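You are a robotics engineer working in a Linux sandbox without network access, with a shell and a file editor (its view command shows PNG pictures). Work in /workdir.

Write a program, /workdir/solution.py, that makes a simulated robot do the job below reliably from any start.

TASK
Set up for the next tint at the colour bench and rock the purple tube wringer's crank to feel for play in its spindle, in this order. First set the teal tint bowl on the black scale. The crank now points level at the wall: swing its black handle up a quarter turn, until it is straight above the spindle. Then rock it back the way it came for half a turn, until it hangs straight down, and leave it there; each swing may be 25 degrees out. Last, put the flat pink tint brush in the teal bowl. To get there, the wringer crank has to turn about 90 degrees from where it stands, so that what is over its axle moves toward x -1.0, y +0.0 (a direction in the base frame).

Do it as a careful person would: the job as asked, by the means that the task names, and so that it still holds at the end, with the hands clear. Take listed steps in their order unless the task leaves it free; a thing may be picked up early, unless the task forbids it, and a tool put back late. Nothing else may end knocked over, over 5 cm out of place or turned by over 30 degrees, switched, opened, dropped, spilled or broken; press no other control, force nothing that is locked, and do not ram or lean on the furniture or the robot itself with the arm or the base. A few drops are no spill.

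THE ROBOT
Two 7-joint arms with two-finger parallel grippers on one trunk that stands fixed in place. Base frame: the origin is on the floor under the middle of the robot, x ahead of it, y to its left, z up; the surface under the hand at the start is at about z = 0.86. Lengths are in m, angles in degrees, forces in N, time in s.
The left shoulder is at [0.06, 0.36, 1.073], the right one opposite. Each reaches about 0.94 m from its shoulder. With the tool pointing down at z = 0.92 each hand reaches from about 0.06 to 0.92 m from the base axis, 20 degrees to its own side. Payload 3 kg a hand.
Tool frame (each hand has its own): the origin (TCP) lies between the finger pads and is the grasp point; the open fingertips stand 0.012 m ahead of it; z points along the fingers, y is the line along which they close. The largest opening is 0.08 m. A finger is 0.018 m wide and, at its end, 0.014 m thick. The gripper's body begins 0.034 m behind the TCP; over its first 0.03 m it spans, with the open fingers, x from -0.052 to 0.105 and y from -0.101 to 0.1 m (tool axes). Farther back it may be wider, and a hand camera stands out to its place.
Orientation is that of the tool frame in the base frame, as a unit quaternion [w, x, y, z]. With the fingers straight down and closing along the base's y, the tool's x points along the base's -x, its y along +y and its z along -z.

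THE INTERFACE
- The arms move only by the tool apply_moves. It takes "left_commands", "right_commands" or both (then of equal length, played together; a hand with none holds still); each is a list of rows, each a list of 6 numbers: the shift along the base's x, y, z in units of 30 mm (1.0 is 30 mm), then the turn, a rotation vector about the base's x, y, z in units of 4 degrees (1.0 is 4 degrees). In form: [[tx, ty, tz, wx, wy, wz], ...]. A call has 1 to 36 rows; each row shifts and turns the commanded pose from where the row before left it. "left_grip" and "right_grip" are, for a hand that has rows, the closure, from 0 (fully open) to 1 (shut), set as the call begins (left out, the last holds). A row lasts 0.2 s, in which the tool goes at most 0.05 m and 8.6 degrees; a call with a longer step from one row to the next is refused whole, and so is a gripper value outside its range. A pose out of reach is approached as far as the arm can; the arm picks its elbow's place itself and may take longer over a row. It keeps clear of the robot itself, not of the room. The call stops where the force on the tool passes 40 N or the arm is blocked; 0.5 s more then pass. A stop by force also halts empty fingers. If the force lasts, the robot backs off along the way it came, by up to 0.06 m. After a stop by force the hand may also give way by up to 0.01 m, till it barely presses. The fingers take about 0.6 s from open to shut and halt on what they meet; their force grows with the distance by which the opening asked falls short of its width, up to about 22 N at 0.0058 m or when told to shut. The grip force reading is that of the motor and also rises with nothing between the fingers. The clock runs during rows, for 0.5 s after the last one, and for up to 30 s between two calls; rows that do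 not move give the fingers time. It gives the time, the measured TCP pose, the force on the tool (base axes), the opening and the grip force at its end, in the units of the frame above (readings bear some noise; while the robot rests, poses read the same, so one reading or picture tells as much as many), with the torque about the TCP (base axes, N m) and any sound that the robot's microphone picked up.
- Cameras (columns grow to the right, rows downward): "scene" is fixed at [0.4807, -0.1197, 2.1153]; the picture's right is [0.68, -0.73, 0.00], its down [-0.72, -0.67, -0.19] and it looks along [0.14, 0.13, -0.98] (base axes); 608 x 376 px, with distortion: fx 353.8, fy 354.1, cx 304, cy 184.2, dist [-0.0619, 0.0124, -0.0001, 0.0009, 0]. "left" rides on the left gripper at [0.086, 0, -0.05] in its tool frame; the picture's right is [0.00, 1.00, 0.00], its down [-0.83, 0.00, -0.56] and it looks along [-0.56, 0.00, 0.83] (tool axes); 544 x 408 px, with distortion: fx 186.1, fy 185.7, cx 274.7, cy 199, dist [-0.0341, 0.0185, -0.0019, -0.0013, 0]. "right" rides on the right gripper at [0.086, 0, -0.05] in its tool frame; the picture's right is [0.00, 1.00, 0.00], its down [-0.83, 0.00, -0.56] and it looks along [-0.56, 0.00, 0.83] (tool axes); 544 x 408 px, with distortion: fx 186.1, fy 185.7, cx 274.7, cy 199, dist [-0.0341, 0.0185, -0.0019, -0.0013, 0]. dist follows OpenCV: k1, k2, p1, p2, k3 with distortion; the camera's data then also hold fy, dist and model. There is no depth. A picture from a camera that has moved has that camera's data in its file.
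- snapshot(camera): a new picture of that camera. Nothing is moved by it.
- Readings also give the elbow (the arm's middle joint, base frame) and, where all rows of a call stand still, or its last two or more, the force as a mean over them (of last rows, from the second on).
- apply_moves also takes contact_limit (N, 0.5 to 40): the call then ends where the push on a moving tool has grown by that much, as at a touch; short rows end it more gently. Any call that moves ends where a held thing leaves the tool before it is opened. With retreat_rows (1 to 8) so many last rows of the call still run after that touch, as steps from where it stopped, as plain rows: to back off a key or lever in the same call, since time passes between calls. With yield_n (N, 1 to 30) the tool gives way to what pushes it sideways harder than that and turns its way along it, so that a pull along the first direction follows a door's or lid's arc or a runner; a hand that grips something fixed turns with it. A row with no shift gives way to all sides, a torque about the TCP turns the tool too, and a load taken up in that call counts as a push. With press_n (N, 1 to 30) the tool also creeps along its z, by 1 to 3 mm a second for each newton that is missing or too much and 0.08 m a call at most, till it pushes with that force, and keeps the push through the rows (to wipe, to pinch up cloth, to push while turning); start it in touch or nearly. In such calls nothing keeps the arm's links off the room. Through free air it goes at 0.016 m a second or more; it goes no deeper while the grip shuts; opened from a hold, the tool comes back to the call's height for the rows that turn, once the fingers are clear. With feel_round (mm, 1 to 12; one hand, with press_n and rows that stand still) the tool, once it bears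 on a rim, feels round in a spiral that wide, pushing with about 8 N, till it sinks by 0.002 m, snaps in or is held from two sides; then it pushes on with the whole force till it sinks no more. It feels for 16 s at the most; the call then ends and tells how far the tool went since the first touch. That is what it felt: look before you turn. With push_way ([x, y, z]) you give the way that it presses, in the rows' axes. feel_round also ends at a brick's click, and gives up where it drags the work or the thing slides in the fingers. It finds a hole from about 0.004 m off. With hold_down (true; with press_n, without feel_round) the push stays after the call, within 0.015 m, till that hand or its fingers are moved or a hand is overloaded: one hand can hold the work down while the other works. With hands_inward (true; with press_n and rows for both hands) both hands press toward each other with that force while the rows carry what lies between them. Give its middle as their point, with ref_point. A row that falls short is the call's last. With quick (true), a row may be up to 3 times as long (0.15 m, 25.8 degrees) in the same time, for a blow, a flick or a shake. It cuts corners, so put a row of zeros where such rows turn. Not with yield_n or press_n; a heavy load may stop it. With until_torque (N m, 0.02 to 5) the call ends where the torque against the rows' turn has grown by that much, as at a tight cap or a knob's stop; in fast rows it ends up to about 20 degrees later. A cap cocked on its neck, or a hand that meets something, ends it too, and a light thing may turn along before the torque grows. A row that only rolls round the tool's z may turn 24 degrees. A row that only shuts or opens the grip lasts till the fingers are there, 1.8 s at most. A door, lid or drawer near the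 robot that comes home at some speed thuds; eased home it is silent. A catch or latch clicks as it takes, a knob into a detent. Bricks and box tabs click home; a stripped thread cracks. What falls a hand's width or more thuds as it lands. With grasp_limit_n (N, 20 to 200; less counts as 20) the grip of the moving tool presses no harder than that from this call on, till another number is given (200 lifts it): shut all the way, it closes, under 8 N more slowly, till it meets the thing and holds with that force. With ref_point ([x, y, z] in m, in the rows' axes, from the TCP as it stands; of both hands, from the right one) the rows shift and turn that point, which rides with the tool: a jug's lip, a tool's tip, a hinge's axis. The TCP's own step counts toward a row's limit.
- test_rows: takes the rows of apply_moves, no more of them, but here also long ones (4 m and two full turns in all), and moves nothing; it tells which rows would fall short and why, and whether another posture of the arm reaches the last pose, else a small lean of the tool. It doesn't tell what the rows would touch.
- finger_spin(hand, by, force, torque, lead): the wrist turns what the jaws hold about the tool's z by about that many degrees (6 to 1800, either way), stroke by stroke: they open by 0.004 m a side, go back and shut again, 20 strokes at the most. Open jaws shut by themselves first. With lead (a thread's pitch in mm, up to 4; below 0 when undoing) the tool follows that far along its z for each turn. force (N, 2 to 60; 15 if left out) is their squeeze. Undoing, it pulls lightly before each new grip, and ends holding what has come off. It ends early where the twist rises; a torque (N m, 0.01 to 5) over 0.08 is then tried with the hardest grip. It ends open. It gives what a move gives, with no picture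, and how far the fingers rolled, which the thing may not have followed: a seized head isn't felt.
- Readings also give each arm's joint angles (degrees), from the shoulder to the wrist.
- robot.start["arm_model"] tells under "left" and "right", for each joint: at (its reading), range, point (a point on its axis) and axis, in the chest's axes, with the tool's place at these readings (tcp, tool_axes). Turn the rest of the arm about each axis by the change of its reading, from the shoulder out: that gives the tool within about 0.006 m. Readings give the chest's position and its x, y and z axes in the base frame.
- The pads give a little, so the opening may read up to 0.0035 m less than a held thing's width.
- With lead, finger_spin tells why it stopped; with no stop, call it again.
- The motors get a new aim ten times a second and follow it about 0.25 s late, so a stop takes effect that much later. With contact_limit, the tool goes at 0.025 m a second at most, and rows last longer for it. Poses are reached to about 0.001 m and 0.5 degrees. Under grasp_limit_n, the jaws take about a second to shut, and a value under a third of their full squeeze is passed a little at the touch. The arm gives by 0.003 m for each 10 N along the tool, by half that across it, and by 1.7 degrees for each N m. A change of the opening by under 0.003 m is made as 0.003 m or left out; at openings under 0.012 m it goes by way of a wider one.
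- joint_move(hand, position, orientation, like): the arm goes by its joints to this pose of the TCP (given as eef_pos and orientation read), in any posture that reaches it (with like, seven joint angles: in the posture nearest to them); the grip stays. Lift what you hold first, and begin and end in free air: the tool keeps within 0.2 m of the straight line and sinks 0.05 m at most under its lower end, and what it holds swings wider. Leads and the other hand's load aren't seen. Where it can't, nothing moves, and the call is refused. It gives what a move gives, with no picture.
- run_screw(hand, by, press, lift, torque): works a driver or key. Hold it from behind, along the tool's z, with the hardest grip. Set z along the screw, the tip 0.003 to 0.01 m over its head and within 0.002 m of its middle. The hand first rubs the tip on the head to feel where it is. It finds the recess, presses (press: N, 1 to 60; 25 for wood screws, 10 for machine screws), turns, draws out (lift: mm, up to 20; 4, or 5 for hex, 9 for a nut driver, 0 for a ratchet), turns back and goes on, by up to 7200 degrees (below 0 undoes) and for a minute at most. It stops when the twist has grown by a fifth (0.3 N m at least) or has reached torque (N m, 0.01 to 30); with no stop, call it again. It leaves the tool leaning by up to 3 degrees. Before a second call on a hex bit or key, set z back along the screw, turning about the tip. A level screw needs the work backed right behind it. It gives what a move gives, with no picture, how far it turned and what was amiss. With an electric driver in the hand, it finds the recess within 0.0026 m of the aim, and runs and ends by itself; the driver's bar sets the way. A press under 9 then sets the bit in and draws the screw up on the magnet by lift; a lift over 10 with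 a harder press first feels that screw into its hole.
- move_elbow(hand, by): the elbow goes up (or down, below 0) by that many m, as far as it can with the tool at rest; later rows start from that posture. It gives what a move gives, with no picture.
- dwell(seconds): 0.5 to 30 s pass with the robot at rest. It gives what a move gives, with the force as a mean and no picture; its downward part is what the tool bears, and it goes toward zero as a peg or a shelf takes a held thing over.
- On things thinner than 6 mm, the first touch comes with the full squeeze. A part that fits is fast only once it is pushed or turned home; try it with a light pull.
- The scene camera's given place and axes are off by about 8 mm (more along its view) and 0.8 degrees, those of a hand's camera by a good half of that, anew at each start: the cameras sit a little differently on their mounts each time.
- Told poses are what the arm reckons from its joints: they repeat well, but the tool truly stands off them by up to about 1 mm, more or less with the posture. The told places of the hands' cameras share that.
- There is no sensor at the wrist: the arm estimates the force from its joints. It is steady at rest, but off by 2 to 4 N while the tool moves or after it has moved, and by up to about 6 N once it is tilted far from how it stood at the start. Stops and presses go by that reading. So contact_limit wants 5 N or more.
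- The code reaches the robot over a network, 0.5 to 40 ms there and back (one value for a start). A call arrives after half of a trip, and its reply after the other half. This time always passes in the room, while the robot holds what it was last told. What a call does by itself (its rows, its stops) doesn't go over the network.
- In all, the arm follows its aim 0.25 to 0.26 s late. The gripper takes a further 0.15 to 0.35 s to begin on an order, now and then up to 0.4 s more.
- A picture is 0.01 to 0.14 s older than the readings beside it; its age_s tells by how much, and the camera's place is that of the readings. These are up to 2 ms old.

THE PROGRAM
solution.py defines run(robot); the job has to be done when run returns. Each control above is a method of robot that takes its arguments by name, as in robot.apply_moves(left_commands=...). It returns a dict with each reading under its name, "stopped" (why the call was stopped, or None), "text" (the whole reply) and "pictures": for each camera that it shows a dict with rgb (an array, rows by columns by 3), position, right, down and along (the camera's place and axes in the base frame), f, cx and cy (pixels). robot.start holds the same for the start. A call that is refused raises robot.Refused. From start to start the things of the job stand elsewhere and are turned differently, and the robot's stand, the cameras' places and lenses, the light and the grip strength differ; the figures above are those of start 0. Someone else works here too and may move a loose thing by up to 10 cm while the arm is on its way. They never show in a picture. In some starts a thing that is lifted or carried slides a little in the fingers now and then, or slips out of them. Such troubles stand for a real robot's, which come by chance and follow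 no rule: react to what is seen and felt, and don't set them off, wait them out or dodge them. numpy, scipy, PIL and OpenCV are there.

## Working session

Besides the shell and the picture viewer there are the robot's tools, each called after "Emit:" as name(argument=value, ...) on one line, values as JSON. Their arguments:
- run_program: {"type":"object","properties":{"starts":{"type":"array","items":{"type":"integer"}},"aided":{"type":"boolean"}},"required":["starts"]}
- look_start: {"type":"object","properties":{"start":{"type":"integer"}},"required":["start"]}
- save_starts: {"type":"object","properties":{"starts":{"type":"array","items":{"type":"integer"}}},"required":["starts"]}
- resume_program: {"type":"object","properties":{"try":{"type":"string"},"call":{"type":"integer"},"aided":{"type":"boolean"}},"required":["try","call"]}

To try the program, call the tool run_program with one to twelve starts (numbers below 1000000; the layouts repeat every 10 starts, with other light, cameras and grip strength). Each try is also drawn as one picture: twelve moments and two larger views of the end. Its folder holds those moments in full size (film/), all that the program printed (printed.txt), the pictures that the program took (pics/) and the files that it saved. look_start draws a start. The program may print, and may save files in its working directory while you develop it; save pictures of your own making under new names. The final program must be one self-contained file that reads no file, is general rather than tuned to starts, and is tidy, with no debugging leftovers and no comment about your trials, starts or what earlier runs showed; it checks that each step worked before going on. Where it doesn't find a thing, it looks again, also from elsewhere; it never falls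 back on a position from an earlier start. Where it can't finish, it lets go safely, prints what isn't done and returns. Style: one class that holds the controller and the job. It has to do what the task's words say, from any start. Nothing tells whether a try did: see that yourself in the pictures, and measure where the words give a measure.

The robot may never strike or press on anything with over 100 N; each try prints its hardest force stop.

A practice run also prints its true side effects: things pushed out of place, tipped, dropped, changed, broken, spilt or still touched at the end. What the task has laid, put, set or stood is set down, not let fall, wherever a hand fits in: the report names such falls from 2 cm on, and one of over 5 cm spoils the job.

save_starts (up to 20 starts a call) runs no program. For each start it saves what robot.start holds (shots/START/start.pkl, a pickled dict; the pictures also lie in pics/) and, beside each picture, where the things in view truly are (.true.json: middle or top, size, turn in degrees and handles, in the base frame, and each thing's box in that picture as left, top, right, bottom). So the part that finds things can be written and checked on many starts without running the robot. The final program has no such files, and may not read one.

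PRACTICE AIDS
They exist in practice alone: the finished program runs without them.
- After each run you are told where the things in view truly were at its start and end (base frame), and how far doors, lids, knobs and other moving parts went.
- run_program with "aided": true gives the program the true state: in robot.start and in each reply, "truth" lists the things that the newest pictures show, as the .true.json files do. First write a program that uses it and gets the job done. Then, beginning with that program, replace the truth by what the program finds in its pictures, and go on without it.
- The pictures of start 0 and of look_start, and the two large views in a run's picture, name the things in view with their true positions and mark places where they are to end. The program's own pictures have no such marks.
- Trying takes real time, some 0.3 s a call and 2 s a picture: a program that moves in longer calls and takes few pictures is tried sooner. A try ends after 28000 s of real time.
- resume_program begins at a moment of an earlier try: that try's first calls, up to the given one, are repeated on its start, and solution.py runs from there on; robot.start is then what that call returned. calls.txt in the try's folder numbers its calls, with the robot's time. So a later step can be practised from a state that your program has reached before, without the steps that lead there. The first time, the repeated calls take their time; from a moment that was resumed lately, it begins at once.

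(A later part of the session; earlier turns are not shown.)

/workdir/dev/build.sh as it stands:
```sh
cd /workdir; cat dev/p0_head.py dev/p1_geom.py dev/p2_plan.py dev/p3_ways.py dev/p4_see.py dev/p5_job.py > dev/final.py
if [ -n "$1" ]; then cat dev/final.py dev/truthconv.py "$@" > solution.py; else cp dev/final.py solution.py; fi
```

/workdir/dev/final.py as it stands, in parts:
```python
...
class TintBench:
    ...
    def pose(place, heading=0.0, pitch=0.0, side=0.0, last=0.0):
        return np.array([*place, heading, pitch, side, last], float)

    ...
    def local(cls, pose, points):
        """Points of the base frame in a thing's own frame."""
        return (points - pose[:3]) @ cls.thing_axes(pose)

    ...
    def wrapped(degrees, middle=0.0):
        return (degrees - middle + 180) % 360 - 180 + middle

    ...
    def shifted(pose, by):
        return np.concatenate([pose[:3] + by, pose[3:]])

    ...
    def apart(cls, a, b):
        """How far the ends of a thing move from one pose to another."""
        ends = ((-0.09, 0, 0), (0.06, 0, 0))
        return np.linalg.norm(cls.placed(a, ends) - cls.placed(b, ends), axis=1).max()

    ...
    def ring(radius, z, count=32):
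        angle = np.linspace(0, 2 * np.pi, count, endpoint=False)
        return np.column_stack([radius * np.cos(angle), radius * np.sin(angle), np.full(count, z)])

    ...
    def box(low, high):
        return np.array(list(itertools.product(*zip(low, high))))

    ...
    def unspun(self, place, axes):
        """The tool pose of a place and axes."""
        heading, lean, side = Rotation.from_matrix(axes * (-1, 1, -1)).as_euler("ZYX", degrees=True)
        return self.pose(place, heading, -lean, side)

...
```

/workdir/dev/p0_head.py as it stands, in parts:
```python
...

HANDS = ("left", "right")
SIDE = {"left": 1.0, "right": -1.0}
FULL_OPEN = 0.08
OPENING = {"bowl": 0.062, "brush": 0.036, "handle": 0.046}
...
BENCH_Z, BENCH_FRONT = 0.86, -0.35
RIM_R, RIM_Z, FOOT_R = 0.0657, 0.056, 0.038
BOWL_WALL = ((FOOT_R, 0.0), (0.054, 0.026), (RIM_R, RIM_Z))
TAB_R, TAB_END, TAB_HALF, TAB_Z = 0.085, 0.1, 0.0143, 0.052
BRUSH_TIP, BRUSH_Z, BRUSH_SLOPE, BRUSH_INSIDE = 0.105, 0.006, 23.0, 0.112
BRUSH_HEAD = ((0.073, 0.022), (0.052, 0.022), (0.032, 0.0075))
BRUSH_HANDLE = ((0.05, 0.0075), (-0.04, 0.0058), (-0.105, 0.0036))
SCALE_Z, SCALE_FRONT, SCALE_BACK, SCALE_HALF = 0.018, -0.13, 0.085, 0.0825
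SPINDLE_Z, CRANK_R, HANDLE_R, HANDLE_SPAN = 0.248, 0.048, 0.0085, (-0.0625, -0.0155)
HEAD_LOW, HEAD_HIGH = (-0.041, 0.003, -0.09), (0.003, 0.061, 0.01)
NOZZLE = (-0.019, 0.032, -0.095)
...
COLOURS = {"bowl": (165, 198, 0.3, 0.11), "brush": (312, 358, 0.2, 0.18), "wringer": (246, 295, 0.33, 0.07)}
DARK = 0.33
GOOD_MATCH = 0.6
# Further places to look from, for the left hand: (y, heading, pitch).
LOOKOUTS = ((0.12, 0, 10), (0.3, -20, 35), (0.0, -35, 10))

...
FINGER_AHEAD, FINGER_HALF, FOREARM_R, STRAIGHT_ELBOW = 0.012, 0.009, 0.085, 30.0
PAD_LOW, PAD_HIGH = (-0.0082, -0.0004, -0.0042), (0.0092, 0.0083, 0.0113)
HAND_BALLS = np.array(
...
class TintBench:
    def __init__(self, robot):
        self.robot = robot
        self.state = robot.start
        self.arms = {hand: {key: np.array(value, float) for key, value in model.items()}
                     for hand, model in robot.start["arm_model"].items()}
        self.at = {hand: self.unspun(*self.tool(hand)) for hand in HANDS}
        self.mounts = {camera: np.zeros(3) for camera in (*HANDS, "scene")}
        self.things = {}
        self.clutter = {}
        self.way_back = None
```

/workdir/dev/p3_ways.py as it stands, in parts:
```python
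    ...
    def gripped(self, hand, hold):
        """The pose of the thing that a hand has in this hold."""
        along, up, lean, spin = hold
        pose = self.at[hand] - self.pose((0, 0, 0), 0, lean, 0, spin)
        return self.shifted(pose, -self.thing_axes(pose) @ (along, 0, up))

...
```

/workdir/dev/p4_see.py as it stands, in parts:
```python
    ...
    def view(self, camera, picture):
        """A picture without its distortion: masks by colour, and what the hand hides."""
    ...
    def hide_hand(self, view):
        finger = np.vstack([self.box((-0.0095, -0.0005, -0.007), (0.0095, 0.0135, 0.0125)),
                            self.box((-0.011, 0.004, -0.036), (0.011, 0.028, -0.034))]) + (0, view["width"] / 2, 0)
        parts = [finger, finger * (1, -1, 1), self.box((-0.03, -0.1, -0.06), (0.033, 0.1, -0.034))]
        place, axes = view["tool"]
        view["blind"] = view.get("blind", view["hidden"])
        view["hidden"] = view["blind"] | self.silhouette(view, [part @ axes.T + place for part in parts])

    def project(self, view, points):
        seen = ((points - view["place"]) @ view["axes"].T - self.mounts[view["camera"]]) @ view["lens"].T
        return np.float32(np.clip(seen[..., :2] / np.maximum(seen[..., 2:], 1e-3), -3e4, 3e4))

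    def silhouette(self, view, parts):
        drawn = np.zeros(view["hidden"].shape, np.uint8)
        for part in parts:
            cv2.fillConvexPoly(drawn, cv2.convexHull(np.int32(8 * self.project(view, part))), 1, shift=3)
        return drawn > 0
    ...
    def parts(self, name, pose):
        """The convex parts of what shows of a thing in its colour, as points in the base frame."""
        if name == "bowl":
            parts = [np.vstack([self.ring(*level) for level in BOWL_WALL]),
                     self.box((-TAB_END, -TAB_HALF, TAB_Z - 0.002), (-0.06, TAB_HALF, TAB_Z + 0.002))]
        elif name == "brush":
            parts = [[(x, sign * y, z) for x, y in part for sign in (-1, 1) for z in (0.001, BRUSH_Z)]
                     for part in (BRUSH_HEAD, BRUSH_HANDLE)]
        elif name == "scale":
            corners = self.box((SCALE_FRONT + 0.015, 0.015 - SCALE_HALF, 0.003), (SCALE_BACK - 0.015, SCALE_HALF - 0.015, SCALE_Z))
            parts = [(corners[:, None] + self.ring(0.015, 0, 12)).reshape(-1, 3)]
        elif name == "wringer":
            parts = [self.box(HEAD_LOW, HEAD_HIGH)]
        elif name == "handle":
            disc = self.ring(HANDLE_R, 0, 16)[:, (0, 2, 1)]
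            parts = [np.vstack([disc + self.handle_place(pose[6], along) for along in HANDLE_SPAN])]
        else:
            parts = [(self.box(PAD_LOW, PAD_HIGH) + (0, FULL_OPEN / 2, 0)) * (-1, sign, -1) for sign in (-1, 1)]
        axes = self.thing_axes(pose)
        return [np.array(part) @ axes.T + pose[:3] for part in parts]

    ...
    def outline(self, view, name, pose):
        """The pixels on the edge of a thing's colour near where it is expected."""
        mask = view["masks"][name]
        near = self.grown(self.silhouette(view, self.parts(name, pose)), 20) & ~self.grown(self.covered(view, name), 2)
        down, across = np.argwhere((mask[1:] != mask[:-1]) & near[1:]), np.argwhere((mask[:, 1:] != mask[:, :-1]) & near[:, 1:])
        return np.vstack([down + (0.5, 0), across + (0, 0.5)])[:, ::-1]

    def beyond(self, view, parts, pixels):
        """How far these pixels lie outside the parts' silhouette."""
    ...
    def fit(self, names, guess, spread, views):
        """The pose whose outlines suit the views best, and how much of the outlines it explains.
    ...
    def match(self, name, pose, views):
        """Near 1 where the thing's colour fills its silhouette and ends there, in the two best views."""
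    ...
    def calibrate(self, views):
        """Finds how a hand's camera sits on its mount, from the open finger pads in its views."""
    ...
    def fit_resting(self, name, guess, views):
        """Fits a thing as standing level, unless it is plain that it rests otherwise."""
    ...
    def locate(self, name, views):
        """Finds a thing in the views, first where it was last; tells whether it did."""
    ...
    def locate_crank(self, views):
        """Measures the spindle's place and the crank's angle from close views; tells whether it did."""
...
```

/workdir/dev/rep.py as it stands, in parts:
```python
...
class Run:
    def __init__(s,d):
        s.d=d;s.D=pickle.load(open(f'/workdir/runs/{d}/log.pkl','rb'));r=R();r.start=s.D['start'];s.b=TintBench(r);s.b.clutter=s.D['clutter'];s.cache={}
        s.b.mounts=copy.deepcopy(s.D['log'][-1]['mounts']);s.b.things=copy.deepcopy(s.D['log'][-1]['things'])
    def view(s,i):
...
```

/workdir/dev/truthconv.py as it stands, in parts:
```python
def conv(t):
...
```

View /workdir/pics/cal_wringer.png

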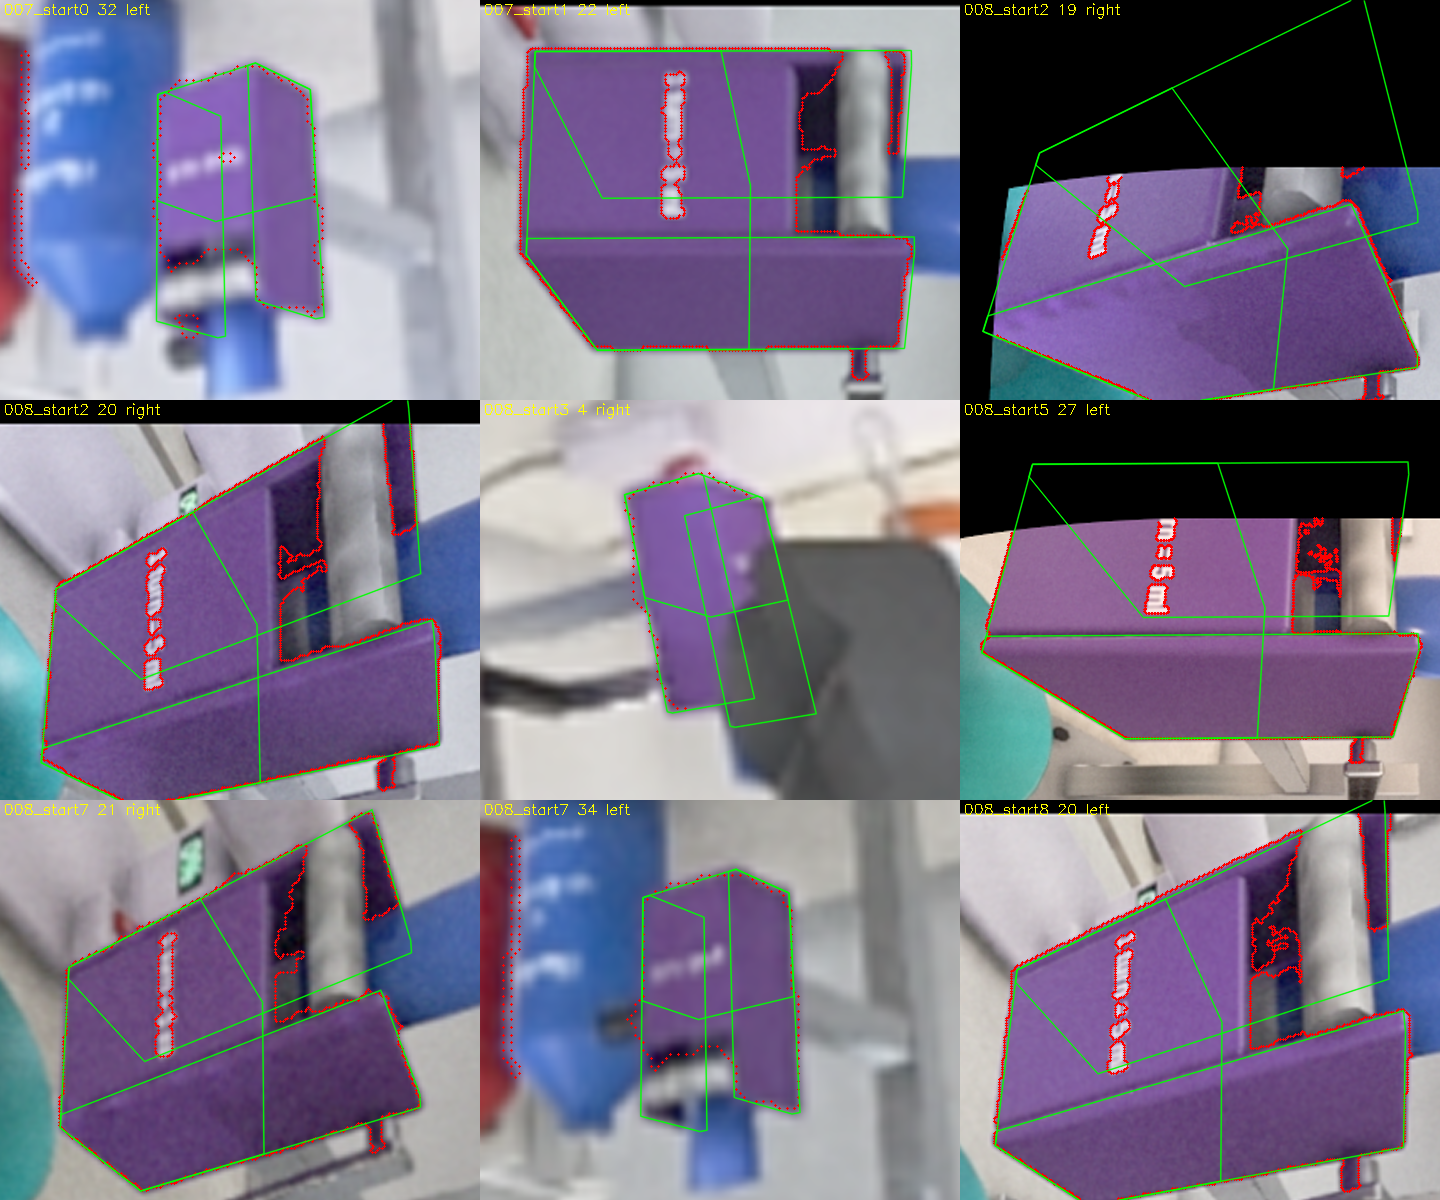

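View /workdir/pics/cal_bowl.png

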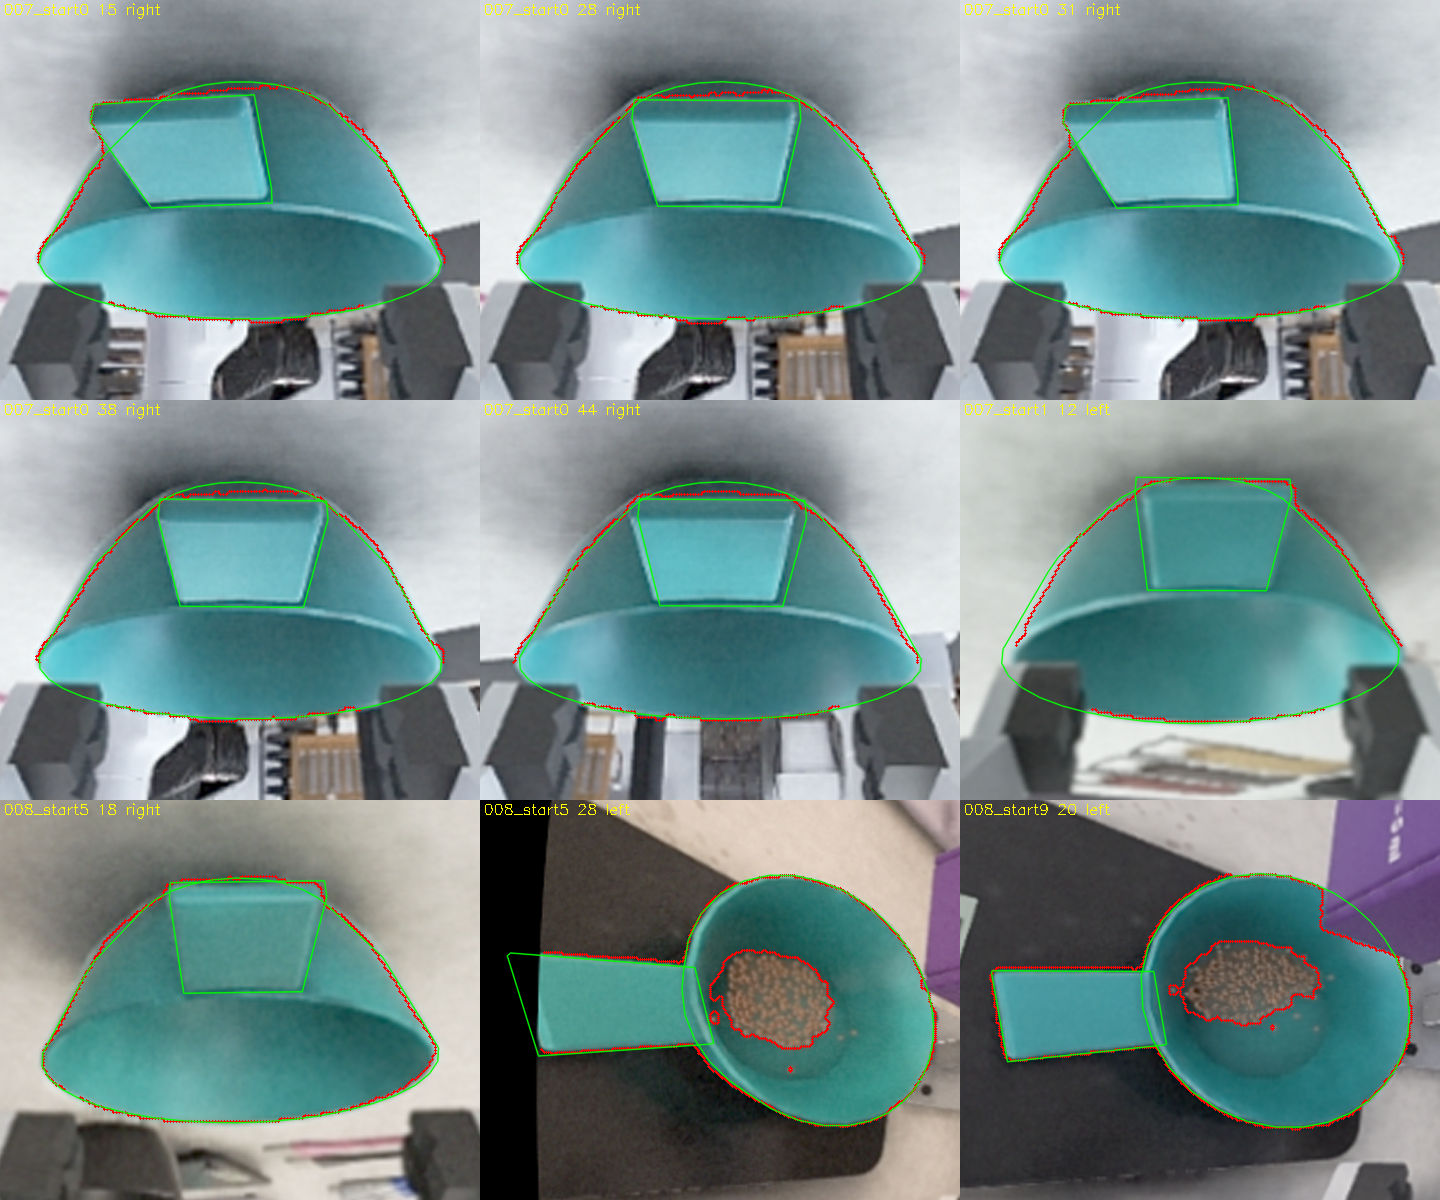

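View /workdir/pics/cal_pads.png

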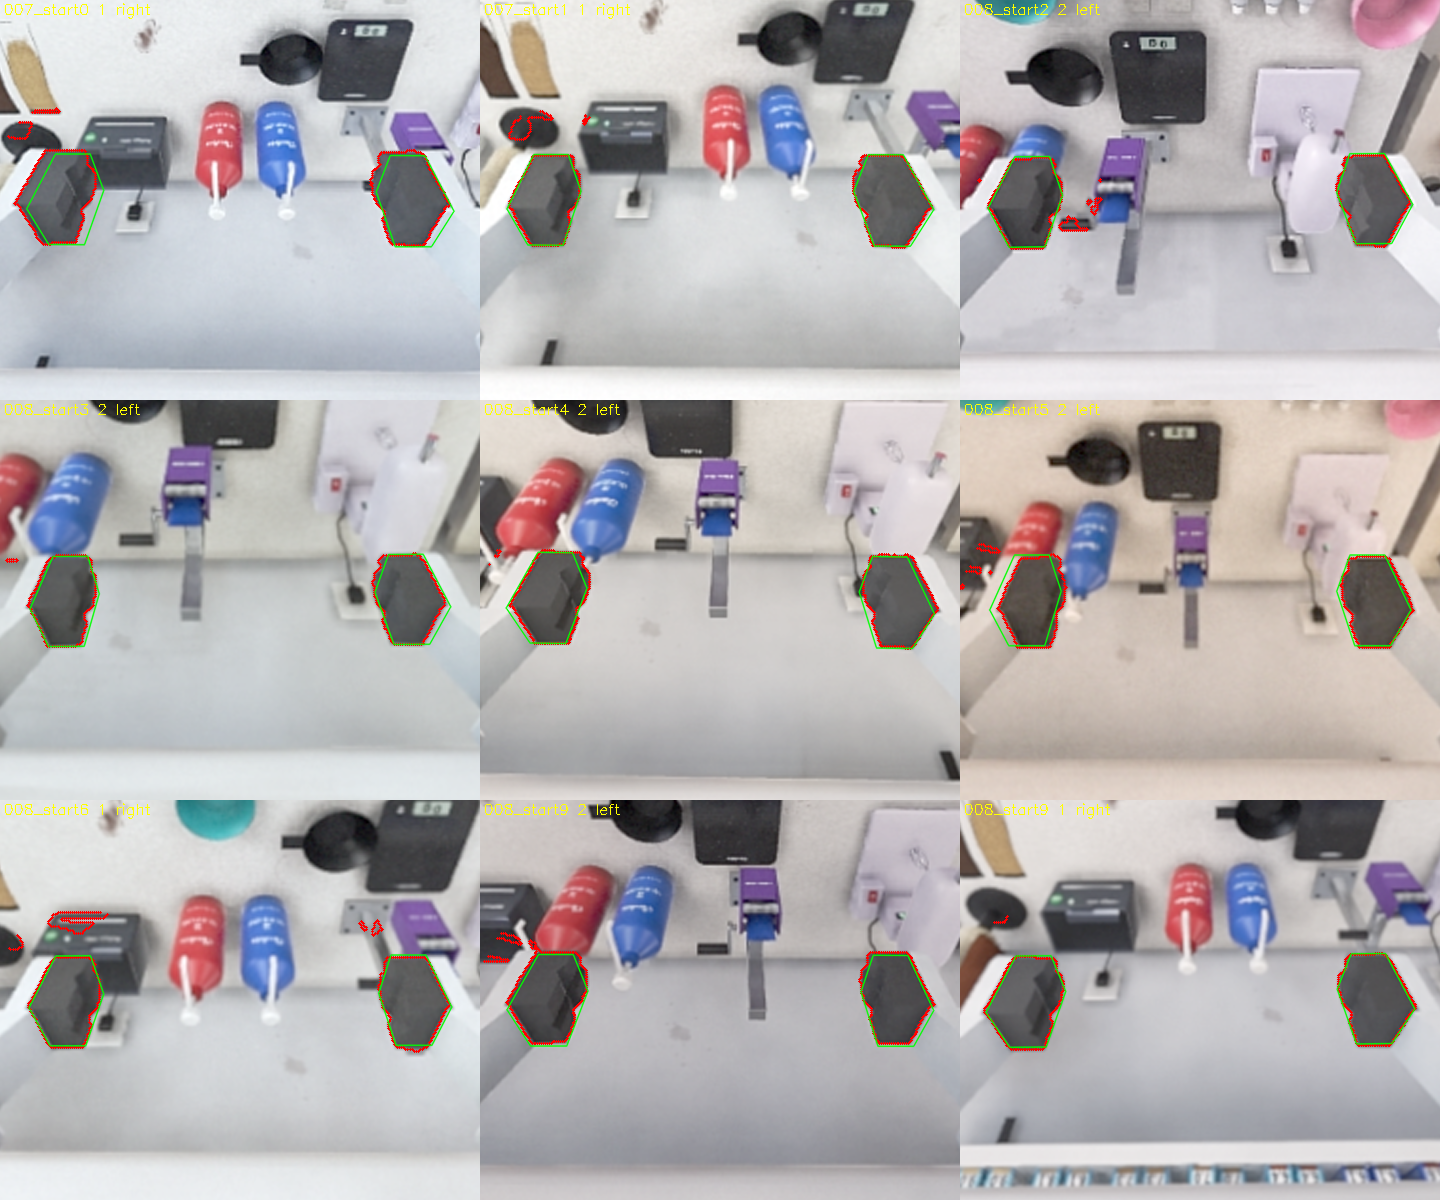

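```bash
cd /workdir; cp -r dev dev_ctx2_backup 2>/dev/null; rm -f dev_ctx2_backup/*.pkl; python3 - <<'EOF'
def sub(f,*pairs):
    s=open(f).read()
    for a,b in pairs:
        assert s.count(a)==1,(f,a,s.count(a));s=s.replace(a,b)
    open(f,'w').write(s)
sub('dev/p0_head.py',
("RIM_R, RIM_Z, FOOT_R = 0.0657, 0.056, 0.038","RIM_R, RIM_Z, FOOT_R = 0.066, 0.0555, 0.04"),
("(0.054, 0.026)","(0.056, 0.026)"),
("0.085, 0.1, 0.0143, 0.052","0.085, 0.1015, 0.015, 0.052"),
("((0.073, 0.022), (0.052, 0.022), (0.032, 0.0075))","((0.0735, 0.021), (0.059, 0.021), (0.033, 0.007))"),
("((0.05, 0.0075), (-0.04, 0.0058), (-0.105, 0.0036))","((0.05, 0.0085), (-0.04, 0.0054), (-0.105, 0.003))"),
("0.018, -0.13, 0.085, 0.0825","0.018, -0.127, 0.089, 0.0845"),
("0.0085, (-0.0625, -0.0155)","0.0083, (-0.059, -0.012)"),
("HEAD_LOW, HEAD_HIGH = (-0.041, 0.003, -0.09), (0.003, 0.061, 0.01)",
 "HEAD_BOXES = (((-0.0407, 0.0034, -0.086), (0.0, 0.0077, 0.011)),\n              ((-0.0407, 0.0551, -0.086), (0.0, 0.0594, 0.011)),\n              ((-0.0407, 0.0034, -0.086), (0.0, 0.0594, -0.021)))"),
("(-0.0082, -0.0004, -0.0042), (0.0092, 0.0083, 0.0113)","(-0.0094, 0.0008, -0.0041), (0.0076, 0.0102, 0.0115)"))
sub('dev/p4_see.py',
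("TAB_Z - 0.002), (-0.06, TAB_HALF, TAB_Z + 0.002))]","TAB_Z - 0.0035), (-0.06, TAB_HALF, TAB_Z + 0.001))]"),
("""            corners = self.box((SCALE_FRONT + 0.015, 0.015 - SCALE_HALF, 0.003), (SCALE_BACK - 0.015, SCALE_HALF - 0.015, SCALE_Z))
            parts = [(corners[:, None] + self.ring(0.015, 0, 12)).reshape(-1, 3)]""",
"""            corners = self.box((SCALE_FRONT + 0.02, 0.02 - SCALE_HALF, 0.012),
                               (SCALE_BACK - 0.02, SCALE_HALF - 0.02, 0.016))
            parts = [(corners[:, None] + self.ring(0.02, 0, 12)).reshape(-1, 3)]"""),
("[self.box(HEAD_LOW, HEAD_HIGH)]","[self.box(*corners) for corners in HEAD_BOXES]"))
EOF
sh dev/build.sh dev/log.py
cat > dev/t_rep.py <<'EOF'
# replay the logged perception calls with the present code; print errors against truth
exec(open('/workdir/dev/rep.py').read())
import glob,os,collections
E=collections.defaultdict(list)
def err(r,ids,name,pose):
    C=[(conv(t)[1],t) for i in ids[::-1] for t in r.D['pics'][i]['truth'] if conv(t) and conv(t)[0]==name]
    if not C:return None
    T,t=min(C,key=lambda c:round(np.linalg.norm(c[0][:2]-pose[:2]),1))
    if t.get('tilt',0)>2:return None
    e=pose-T;e[:3]*=1e3;e[3]=r.b.wrapped(e[3]);return e
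for d in sorted(glob.glob('/workdir/runs/'+(sys.argv[1] if len(sys.argv)>1 else '00[78]_*'))):
    d=os.path.basename(d);r=Run(d);b=r.b;b.things={};b.mounts={k:v*0 for k,v in TintBench(b.robot).mounts.items()}
    V=[r.view(i) for i in range(6)]
    if hasattr(b,'first_look'):b.first_look(V)
    else:
        for h in HANDS:b.calibrate([v for v in V if v['camera']==h])
        for n in('wringer','scale','bowl','brush'):assert b.locate(n,V)
    for n in b.things:E['survey '+n].append(err(r,range(6),n,b.things[n]))
    r.cache={}
    for e in r.D['log']:
        if max(e['views'])<6 or max(e['views'])>45:continue
        V=[r.view(i) for i in e['views']];n=e['name'];b.things=copy.deepcopy(e['things']);b.at=e['at']
        if e['kind']=='locate':
            b.things[n]=b.things[n]+[.004,-.004,0,0,0,0,0];p=b.fit_resting(n,b.things[n],V)
            if b.apart(p,b.things[n])<.02:E[f"fit {n} "+''.join('h' if v['camera']!='scene' else 's' for v in V)].append(err(r,e['views'],n,p))
        elif e['kind']=='approach' and e['hold']:E['approach '+n].append(err(r,e['views'],n,b.fit_resting(n,b.things[n],V)))
        elif e['kind']=='crank':
            ok=b.locate_crank(V);E[f'crank {len(V)}'].append(err(r,e['views'],n,b.things[n]))
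        elif e['kind']=='hold':
            x=b.gripped(e['hand'],e['hold']);p,_=b.fit([n],x,(0.005, 0.005, 0.004, 2, 8, 0, 0),V)
            q=b.local(x,p[:3])*1e3;E['hold '+n].append(np.r_[q,p[3:]-x[3:]])
for k,v in sorted(E.items()):
    v=np.array([x for x in v if x is not None]);print(f'{k:18s}{len(v):3d} mean',v.mean(0),'sd',v.std(0),'max',np.abs(v).max(0))
EOF
time python3 dev/t_rep.py
```

```text
approach bowl       9 mean [-0.3 -0.3  0.   0.   0.   0.   0. ] sd [1.2 1.2 0.  0.4 0.  0.  0. ] max [2.2 2.4 0.  0.6 0.  0.  0. ]
approach brush     11 mean [ 0.2  0.3  0.5 -0.2  0.   0.   0. ] sd [2.1 1.3 0.  0.5 0.  0.  0. ] max [5.7 2.5 0.5 1.1 0.  0.  0. ]
crank 1            18 mean [-0.9  0.2 -0.4  0.6  0.   0.  -0.8] sd [0.8 1.6 1.3 0.5 0.  0.  0.8] max [2.8 3.9 2.7 1.5 0.  0.  1.6]
crank 2            18 mean [-1.  -0.2 -0.1  0.3  0.   0.  -0.8] sd [0.7 1.4 1.1 0.6 0.  0.  0.5] max [2.3 2.6 2.5 1.6 0.  0.  1.7]
fit bowl h         43 mean [-1.8 -0.2 -0.3 -0.1 -0.1  0.   0. ] sd [1.8 1.3 1.1 1.4 0.2 0.1 0. ] max [3.6 4.  4.7 4.4 1.5 0.5 0. ]
fit bowl hhs       42 mean [-3.2  1.7 -0.3  1.  -0.1  0.   0. ] sd [4.3 5.6 1.2 3.1 0.3 0.2 0. ] max [15.6 10.9  6.4  8.1  1.7  1.5  0. ]
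fit bowl hsh        8 mean [-2.7  2.4 -0.7  2.5 -0.1 -0.   0. ] sd [6.6 7.2 1.9 4.1 0.2 0.  0. ] max [12.1 11.   5.7 10.2  0.6  0.1  0. ]
fit brush h        16 mean [ 0.3  6.3  0.7 -0.2 -0.1  0.   0. ] sd [ 2.3 22.   0.6  0.5  0.4  0.   0. ] max [ 6.2 91.2  3.1  1.2  1.5  0.   0. ]
fit brush hhs      12 mean [-2.6  0.   0.5 -0.1  0.   0.   0. ] sd [4.1 4.6 0.  1.1 0.  0.  0. ] max [12.  10.1  0.5  2.1  0.   0.   0. ]
fit scale hhs      43 mean [ 2.2 -0.1  0.   1.6  0.   0.   0. ] sd [5.4 5.3 0.  1.1 0.  0.  0. ] max [13.5 11.1  0.   4.3  0.   0.   0. ]
fit scale hs        6 mean [ 0.6 -4.2  0.   1.1  0.   0.   0. ] sd [7.9 7.1 0.  1.9 0.  0.  0. ] max [16.9 15.6  0.   4.8  0.   0.   0. ]
hold bowl          18 mean [-2.  -0.2 -0.4  0.  -0.4  0.   0. ] sd [3.1 1.5 3.4 0.1 2.  0.  0. ] max [11.3  2.9 12.8  0.2  6.5  0.   0. ]
hold brush         18 mean [-2.8  0.1  0.4  0.2 -0.4  0.   0. ] sd [2.4 0.9 1.8 0.5 1.1 0.  0. ] max [7.2 1.7 4.  1.3 2.2 0.  0. ]
survey bowl        10 mean [-0.9 -0.6 -0.7  0.6 -0.2  0.3  0. ] sd [2.4 3.5 2.1 1.  0.5 0.8 0. ] max [6.4 5.3 7.1 3.1 1.5 2.8 0. ]
survey brush       10 mean [-1.9 -1.1  0.5 -0.1  0.   0.   0. ] sd [2.9 4.3 0.  0.8 0.  0.  0. ] max [8.1 9.2 0.5 1.8 0.  0.  0. ]
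survey scale       10 mean [-0.6 -1.7  0.   1.1  0.   0.   0. ] sd [3.3 4.3 0.  0.4 0.  0.  0. ] max [7.2 9.5 0.  1.8 0.  0.  0. ]
survey wringer     10 mean [-1.  -0.5  0.  -0.3  0.   0.   0. ] sd [3.3 3.3 0.  1.3 0.  0.  0. ] max [8.9 4.6 0.  2.7 0.  0.  0. ]
real	0m56.534s
user	0m56.932s
sys	0m1.039s
```

View /workdir/pics/cal_brush.png

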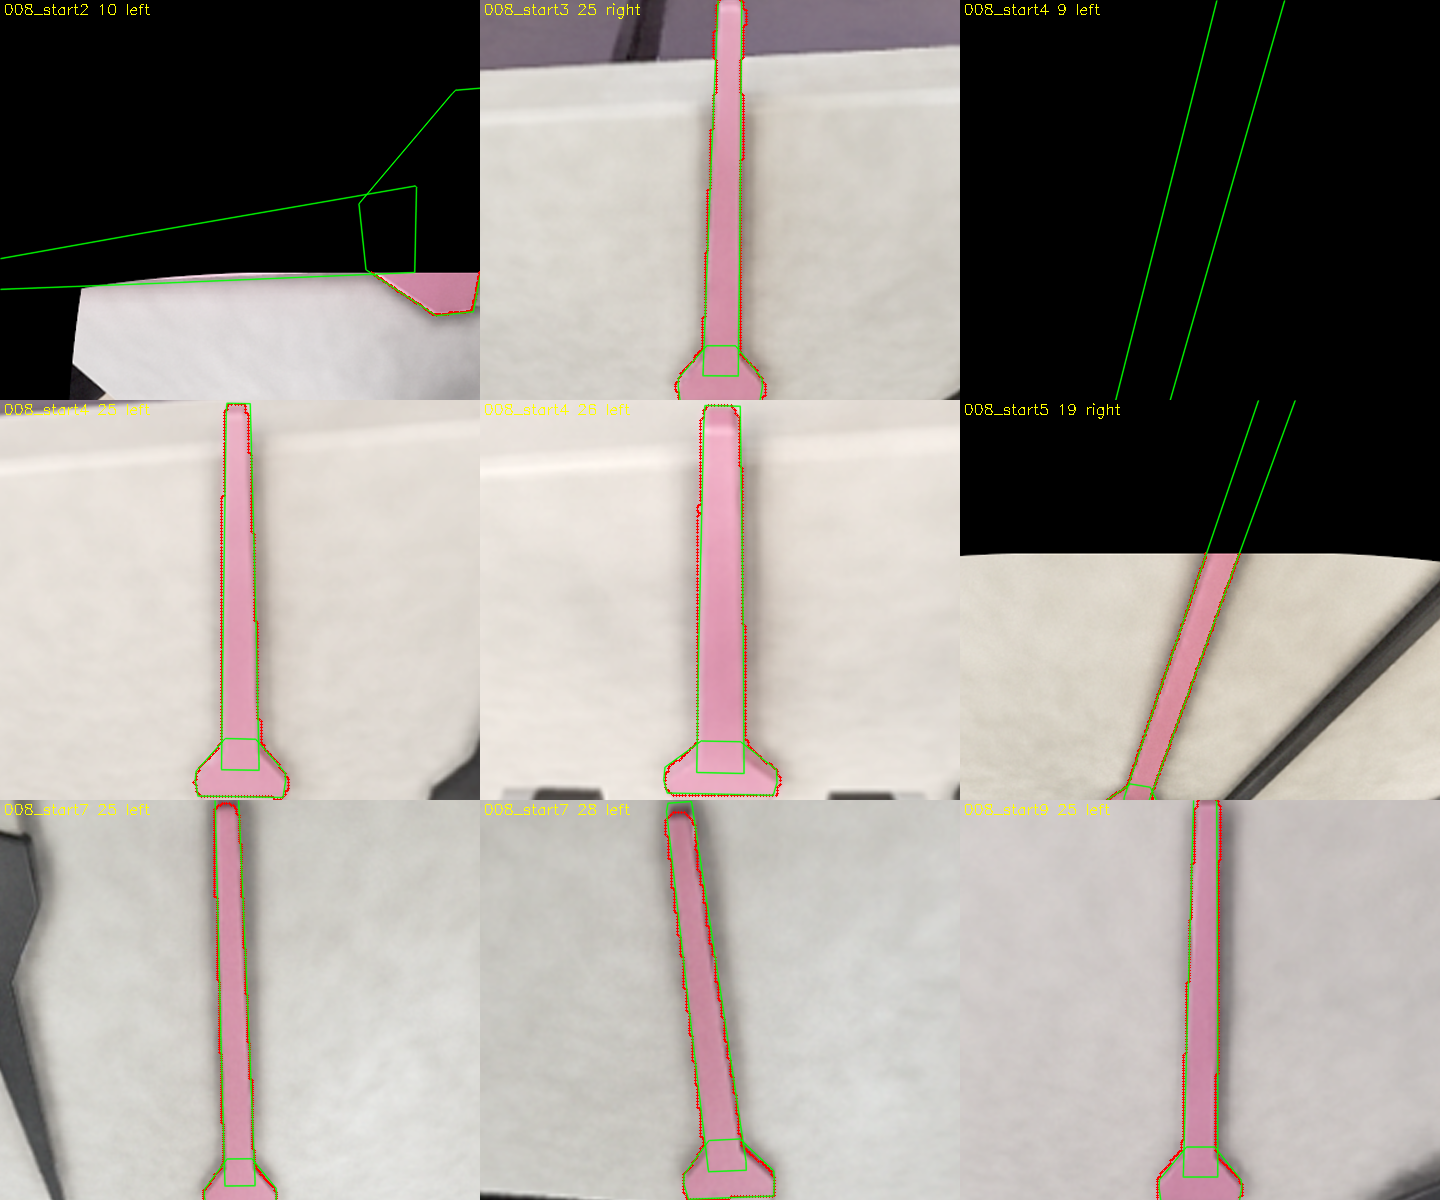

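```bash
cd /workdir; cat > dev/sub.py <<'EOF'
def sub(f,*pairs):
    f='/workdir/dev/'+f;s=open(f).read()
    for a,b in pairs:
        assert s.count(a)==1,(f,a,s.count(a));s=s.replace(a,b)
    open(f,'w').write(s)
def method(f,name,new):
    import re
    f='/workdir/dev/'+f;s=open(f).read()
    m=re.search(r'(    @\w+\n)?    def '+name+r'\(.*?\n(?=\n    (def|@|# -)|\n\n|\n?\Z)',s,re.S);assert m,name
    new=new.strip('\n')+'\n' if new else ''
    s=s[:m.start()]+new+s[m.end()+(0 if new else 1):];open(f,'w').write(s)
EOF
python3 - <<'EOF'
import sys;sys.path.insert(0,'/workdir/dev')
from sub import *
sub('p0_head.py',("{camera: np.zeros(3) for camera in (*HANDS, \"scene\")}","{camera: np.zeros(6) for camera in CAMERAS}"),
('HANDS = ("left", "right")\n','HANDS = ("left", "right")\nCAMERAS = (*HANDS, "scene")\n'))
method('p4_see.py','project','''
    def project(self, view, points):
        """The pixels of points in the base frame; a mount is the camera's small shift and turn."""
        shift, turn = np.split(self.mounts[view["camera"]], 2)
        optics = view["lens"] @ cv2.Rodrigues(turn)[0]
        seen = ((points - view["place"]) @ view["axes"].T - shift) @ optics.T
        return np.float32(np.clip(seen[..., :2] / np.maximum(seen[..., 2:], 1e-3), -3e4, 3e4))
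''')
method('p4_see.py','fit','''
    def settle(self, sights, count, shapes):
        """Finds the numbers, each 0 give or take 1, for which the shapes best suit the outlines.

        A sight is (key, view, pixels); shapes(numbers) gives the parts under each key. The second
        result tells how much of the outlines they explain.
        """
        def misses(numbers):
            parts = shapes(numbers)
            return np.concatenate([self.beyond(view, parts[key], pixels) for key, view, pixels in sights])

        shares = np.concatenate([np.full(len(pixels), 20 / max(len(pixels), 80)) for _, _, pixels in sights])
        numbers = np.zeros(count)
        for reach in (12, 8, 6, 4, 3, 2, 1.5, 1.5, 1.5):
            miss = misses(numbers)
            slopes = np.array([misses(numbers + step) - miss for step in 0.02 * np.eye(count)]) / 0.02
            weights = 1 / (1 + (miss / reach) ** 2) ** 2
            weighed = slopes * weights * shares
            numbers -= np.linalg.solve(np.eye(count) + weighed @ slopes.T, numbers + weighed @ miss)
        return numbers, weights.sum()

    def fit(self, names, guess, spread, views):
        """The pose whose outlines suit the views best, and how much of the outlines it explains.

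        spread tells how far each number of the guess may be off; where it is 0, the number stays.
        """
        moves = np.diag(spread)[np.flatnonzero(spread)]
        sights = [(name, view, self.outline(view, name, guess)) for name in names for view in views]
        numbers, explained = self.settle(
            sights, len(moves), lambda numbers: {name: self.parts(name, guess + numbers @ moves) for name in names})
        return guess + numbers @ moves, explained
''')
method('p4_see.py','calibrate','''
    def find_pads(self, views):
        """Finds roughly how a hand's camera sits, from the open finger pads: their view, or None."""
        view = dict(views[0], hidden=views[0]["blind"], masks={"pads": np.all([v["masks"]["pads"] for v in views], 0)})
        told = self.unspun(*view["tool"])
        guesses = [self.shifted(told, np.array(by)) for by in itertools.product((-0.007, 0, 0.007), repeat=3)]
        guesses.sort(key=lambda guess: -self.match("pads", guess, [view]))
        seen, _ = max((self.fit(["pads"], guess, (0.005, 0.005, 0.005, 0, 0, 0, 0), [view]) for guess in guesses[:3]),
                      key=lambda fit: fit[1])
        if self.match("pads", seen, [view]) < GOOD_MATCH:
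            return None
        self.mounts[view["camera"]][:3] += view["axes"] @ (told - seen)[:3]
        for other in views:
            self.hide_hand(other)
        return view

    def calibrate(self, views, pad_views):
        """Adjusts the cameras' mounts and the things' places until all views agree."""
        def shapes(numbers):
            for camera, by in zip(CAMERAS, numbers[:18].reshape(3, 6)):
                self.mounts[camera] = mounts[camera] + by * np.repeat(MOUNT_ERROR[camera], 3)
            for name, (x, y, heading) in zip(things, numbers[18:].reshape(-1, 3)):
                self.things[name] = things[name] + self.pose((0.01 * x, 0.01 * y, 0), 3 * heading)
            return {**pads, **{name: self.parts(name, self.things[name]) for name in things}}

        mounts, things = dict(self.mounts), dict(self.things)
        tools = [(view["camera"], view, self.unspun(*view["tool"])) for view in pad_views]
        pads = {hand: self.parts("pads", tool) for hand, _, tool in tools}
        sights = [(hand, view, self.outline(view, "pads", tool)) for hand, view, tool in tools]
        sights += [(name, view, self.outline(view, name, pose)) for name, pose in things.items() for view in views
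                   if self.match(name, pose, [view]) > 0.4]
        shapes(self.settle(sights, 18 + 3 * len(things), shapes)[0])
''')
sub('p0_head.py',('DARK = 0.33\n','DARK = 0.33\n# How far a camera may be shifted (m) and turned (rad) on its mount.\nMOUNT_ERROR = {"left": (0.005, 0.008), "right": (0.005, 0.008), "scene": (0.008, 0.012)}\n'))
EOF
sh dev/build.sh dev/log.py
python3 - <<'EOF'
s=open('/workdir/dev/t_rep.py').read()
a=s.index("    if hasattr(b,'first_look')");z=s.index("    for n in b.things:E['survey")
s=s[:a]+"""    P=[b.find_pads([v for v in V if v['camera']==h]) for h in HANDS]
    for n in('wringer','scale','bowl','brush'):assert b.locate(n,V)
    t0=time.time();b.calibrate(V,[p for p in P if p]);print(d,round(time.time()-t0,1),*[np.r_[m[:3]*1e3,np.degrees(m[3:])] for m in b.mounts.values()])
"""+s[z:]
open('/workdir/dev/t_rep.py','w').write(s)
s=open('/workdir/dev/rep.py').read()
s=s.replace("s.b.mounts=copy.deepcopy(s.D['log'][-1]['mounts']);","s.b.mounts={k:np.r_[m,np.zeros(6-len(m))] for k,m in s.D['log'][-1]['mounts'].items()};")
open('/workdir/dev/rep.py','w').write(s)
EOF
time python3 dev/t_rep.py
```

```text
007_start0 1.1 [ 3.8 -2.4  5.   0.2  0.  -0.3] [ 2.7  2.1  0.5 -0.1  0.5  0.1] [-6.9 -1.4 -7.4  0.4  0.3  0.7]
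007_start1 1.1 [ -1.1   1.9 -11.2   0.8  -0.    0.1] [-2.1 -0.6 -2.7  0.   0.8  0.1] [  1.    1.  -10.3   0.3  -0.5   0.5]
008_start2 1.1 [-1.7  4.4 -5.1 -0.  -0.1 -0.3] [ 1.8 -2.7  3.1 -0.  -0.5  0.3] [  7.9  -3.9 -15.2  -0.2  -0.3   0.2]
008_start3 1.1 [ -1.8  -2.1 -12.2   0.8   0.2  -0.4] [-0.3 -2.2  0.4  0.4 -0.3  0.2] [ 7.3 -0.8 -3.6  0.2 -0.5 -0.3]
008_start4 1.1 [ 2.  -0.8  2.4  0.2  0.1 -0.1] [-4.3  1.6  4.9  0.   0.  -0.4] [ 1.3 -3.2 -5.5 -0.7 -0.2 -0.2]
008_start5 1.0 [ -4.7  -7.1 -15.4   0.5  -0.3   0.2] [-4.5 -0.5 -7.   0.2 -0.  -0.1] [ 0.7  4.5 -6.5 -0.7  0.9 -0.3]
008_start6 1.1 [  2.9  -1.8 -10.3   0.4   0.5  -0.3] [ 2.2  0.9 -9.2  0.5  0.2 -0.1] [ 1.7 -3.1  5.1 -0.6  0.1 -0.2]
008_start7 1.1 [-0.8  2.2 -6.4  0.2 -0.3 -0.1] [-2.6  1.7  0.2  0.  -0.1  0.4] [ -1.1   1.6 -11.2   0.3  -0.4   0.1]
008_start8 1.1 [-3.3  0.5  2.5  0.9 -0.4 -0. ] [ 3.9  1.7  4.9  0.  -0.4  0.1] [ 0.7 -3.1 10.4  0.8  0.6  0.4]
008_start9 1.1 [ 3.9  0.4 -0.5 -0.4 -0.3  0.2] [ 1.   0.7  2.9  0.5 -0.4 -0.4] [  2.6   4.6 -11.    0.1   0.6   0. ]
approach bowl       9 mean [-0.1 -0.4  0.   0.1  0.   0.   0. ] sd [1.1 0.8 0.  0.4 0.  0.  0. ] max [1.3 1.6 0.  0.7 0.  0.  0. ]
approach brush     11 mean [-0.1  0.1  0.5 -0.2  0.   0.   0. ] sd [1.3 0.8 0.  0.3 0.  0.  0. ] max [2.4 1.8 0.5 0.7 0.  0.  0. ]
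crank 1            18 mean [-0.4 -0.1 -0.6  0.2  0.   0.  -0.3] sd [0.8 1.3 1.5 0.5 0.  0.  0.7] max [1.8 3.  3.3 1.6 0.  0.  1.4]
crank 2            18 mean [-0.6 -0.4 -0.4 -0.   0.   0.  -0.3] sd [0.6 1.2 1.3 0.3 0.  0.  0.7] max [1.7 2.5 2.7 0.5 0.  0.  1.4]
fit bowl h         43 mean [-1.4  0.2  0.  -0.4  0.   0.   0. ] sd [1.6 1.1 0.  1.6 0.  0.  0. ] max [3.1 3.1 0.  6.3 0.  0.  0. ]
fit bowl hhs       41 mean [ 0.2 -0.1 -0.1  0.6 -0.   0.   0. ] sd [1.3 2.2 0.9 1.6 0.3 0.2 0. ] max [3.  6.6 5.8 4.2 1.7 1.3 0. ]
fit bowl hsh       10 mean [0.2 0.1 0.  0.4 0.  0.  0. ] sd [1.3 2.2 0.  2.3 0.  0.  0. ] max [2.3 5.1 0.  5.3 0.  0.  0. ]
fit brush h        16 mean [ 0.3  6.   0.7 -0.2 -0.1  0.   0. ] sd [ 1.9 22.   0.7  0.4  0.3  0.   0. ] max [ 6.2 91.2  3.5  0.8  1.4  0.   0. ]
fit brush hhs      12 mean [ 0.4 -0.9  0.5 -0.1  0.   0.   0. ] sd [1.4 2.5 0.  0.2 0.  0.  0. ] max [3.2 6.5 0.5 0.5 0.  0.  0. ]
fit scale hhs      39 mean [ 3.2 -2.2  0.   0.4  0.   0.   0. ] sd [0.8 1.3 0.  0.3 0.  0.  0. ] max [4.5 4.  0.  1.  0.  0.  0. ]
fit scale hs        8 mean [ 1.2 -1.8  0.   0.1  0.   0.   0. ] sd [3.1 2.5 0.  0.3 0.  0.  0. ] max [8.9 4.5 0.  0.7 0.  0.  0. ]
hold bowl          18 mean [-1.7 -0.2  0.   0.  -0.1  0.   0. ] sd [3.  1.5 3.3 0.1 1.8 0.  0. ] max [10.5  2.9 11.7  0.2  5.7  0.   0. ]
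hold brush         18 mean [-2.8  0.1  0.6  0.3 -0.2  0.   0. ] sd [2.5 0.9 1.8 0.5 1.1 0.  0. ] max [7.4 1.8 4.6 1.2 1.8 0.  0. ]
survey bowl        10 mean [ 1.5 -0.4 -0.8 -0.1 -0.2  0.3  0. ] sd [0.7 2.7 2.3 0.7 0.5 0.9 0. ] max [3.1 7.3 7.8 1.2 1.7 2.9 0. ]
survey brush       10 mean [ 0.7 -0.8  0.5 -0.1  0.   0.   0. ] sd [1.2 2.6 0.  0.3 0.  0.  0. ] max [2.3 6.4 0.5 0.7 0.  0.  0. ]
survey scale       10 mean [ 2.3 -1.9  0.   0.4  0.   0.   0. ] sd [0.9 2.3 0.  0.3 0.  0.  0. ] max [3.6 4.4 0.  0.8 0.  0.  0. ]
survey wringer     10 mean [-0.3 -0.6  0.  -0.4  0.   0.   0. ] sd [1.2 1.7 0.  2.1 0.  0.  0. ] max [2.4 3.  0.  4.4 0.  0.  0. ]
real	1m8.471s
user	1m18.066s
sys	0m1.013s
```

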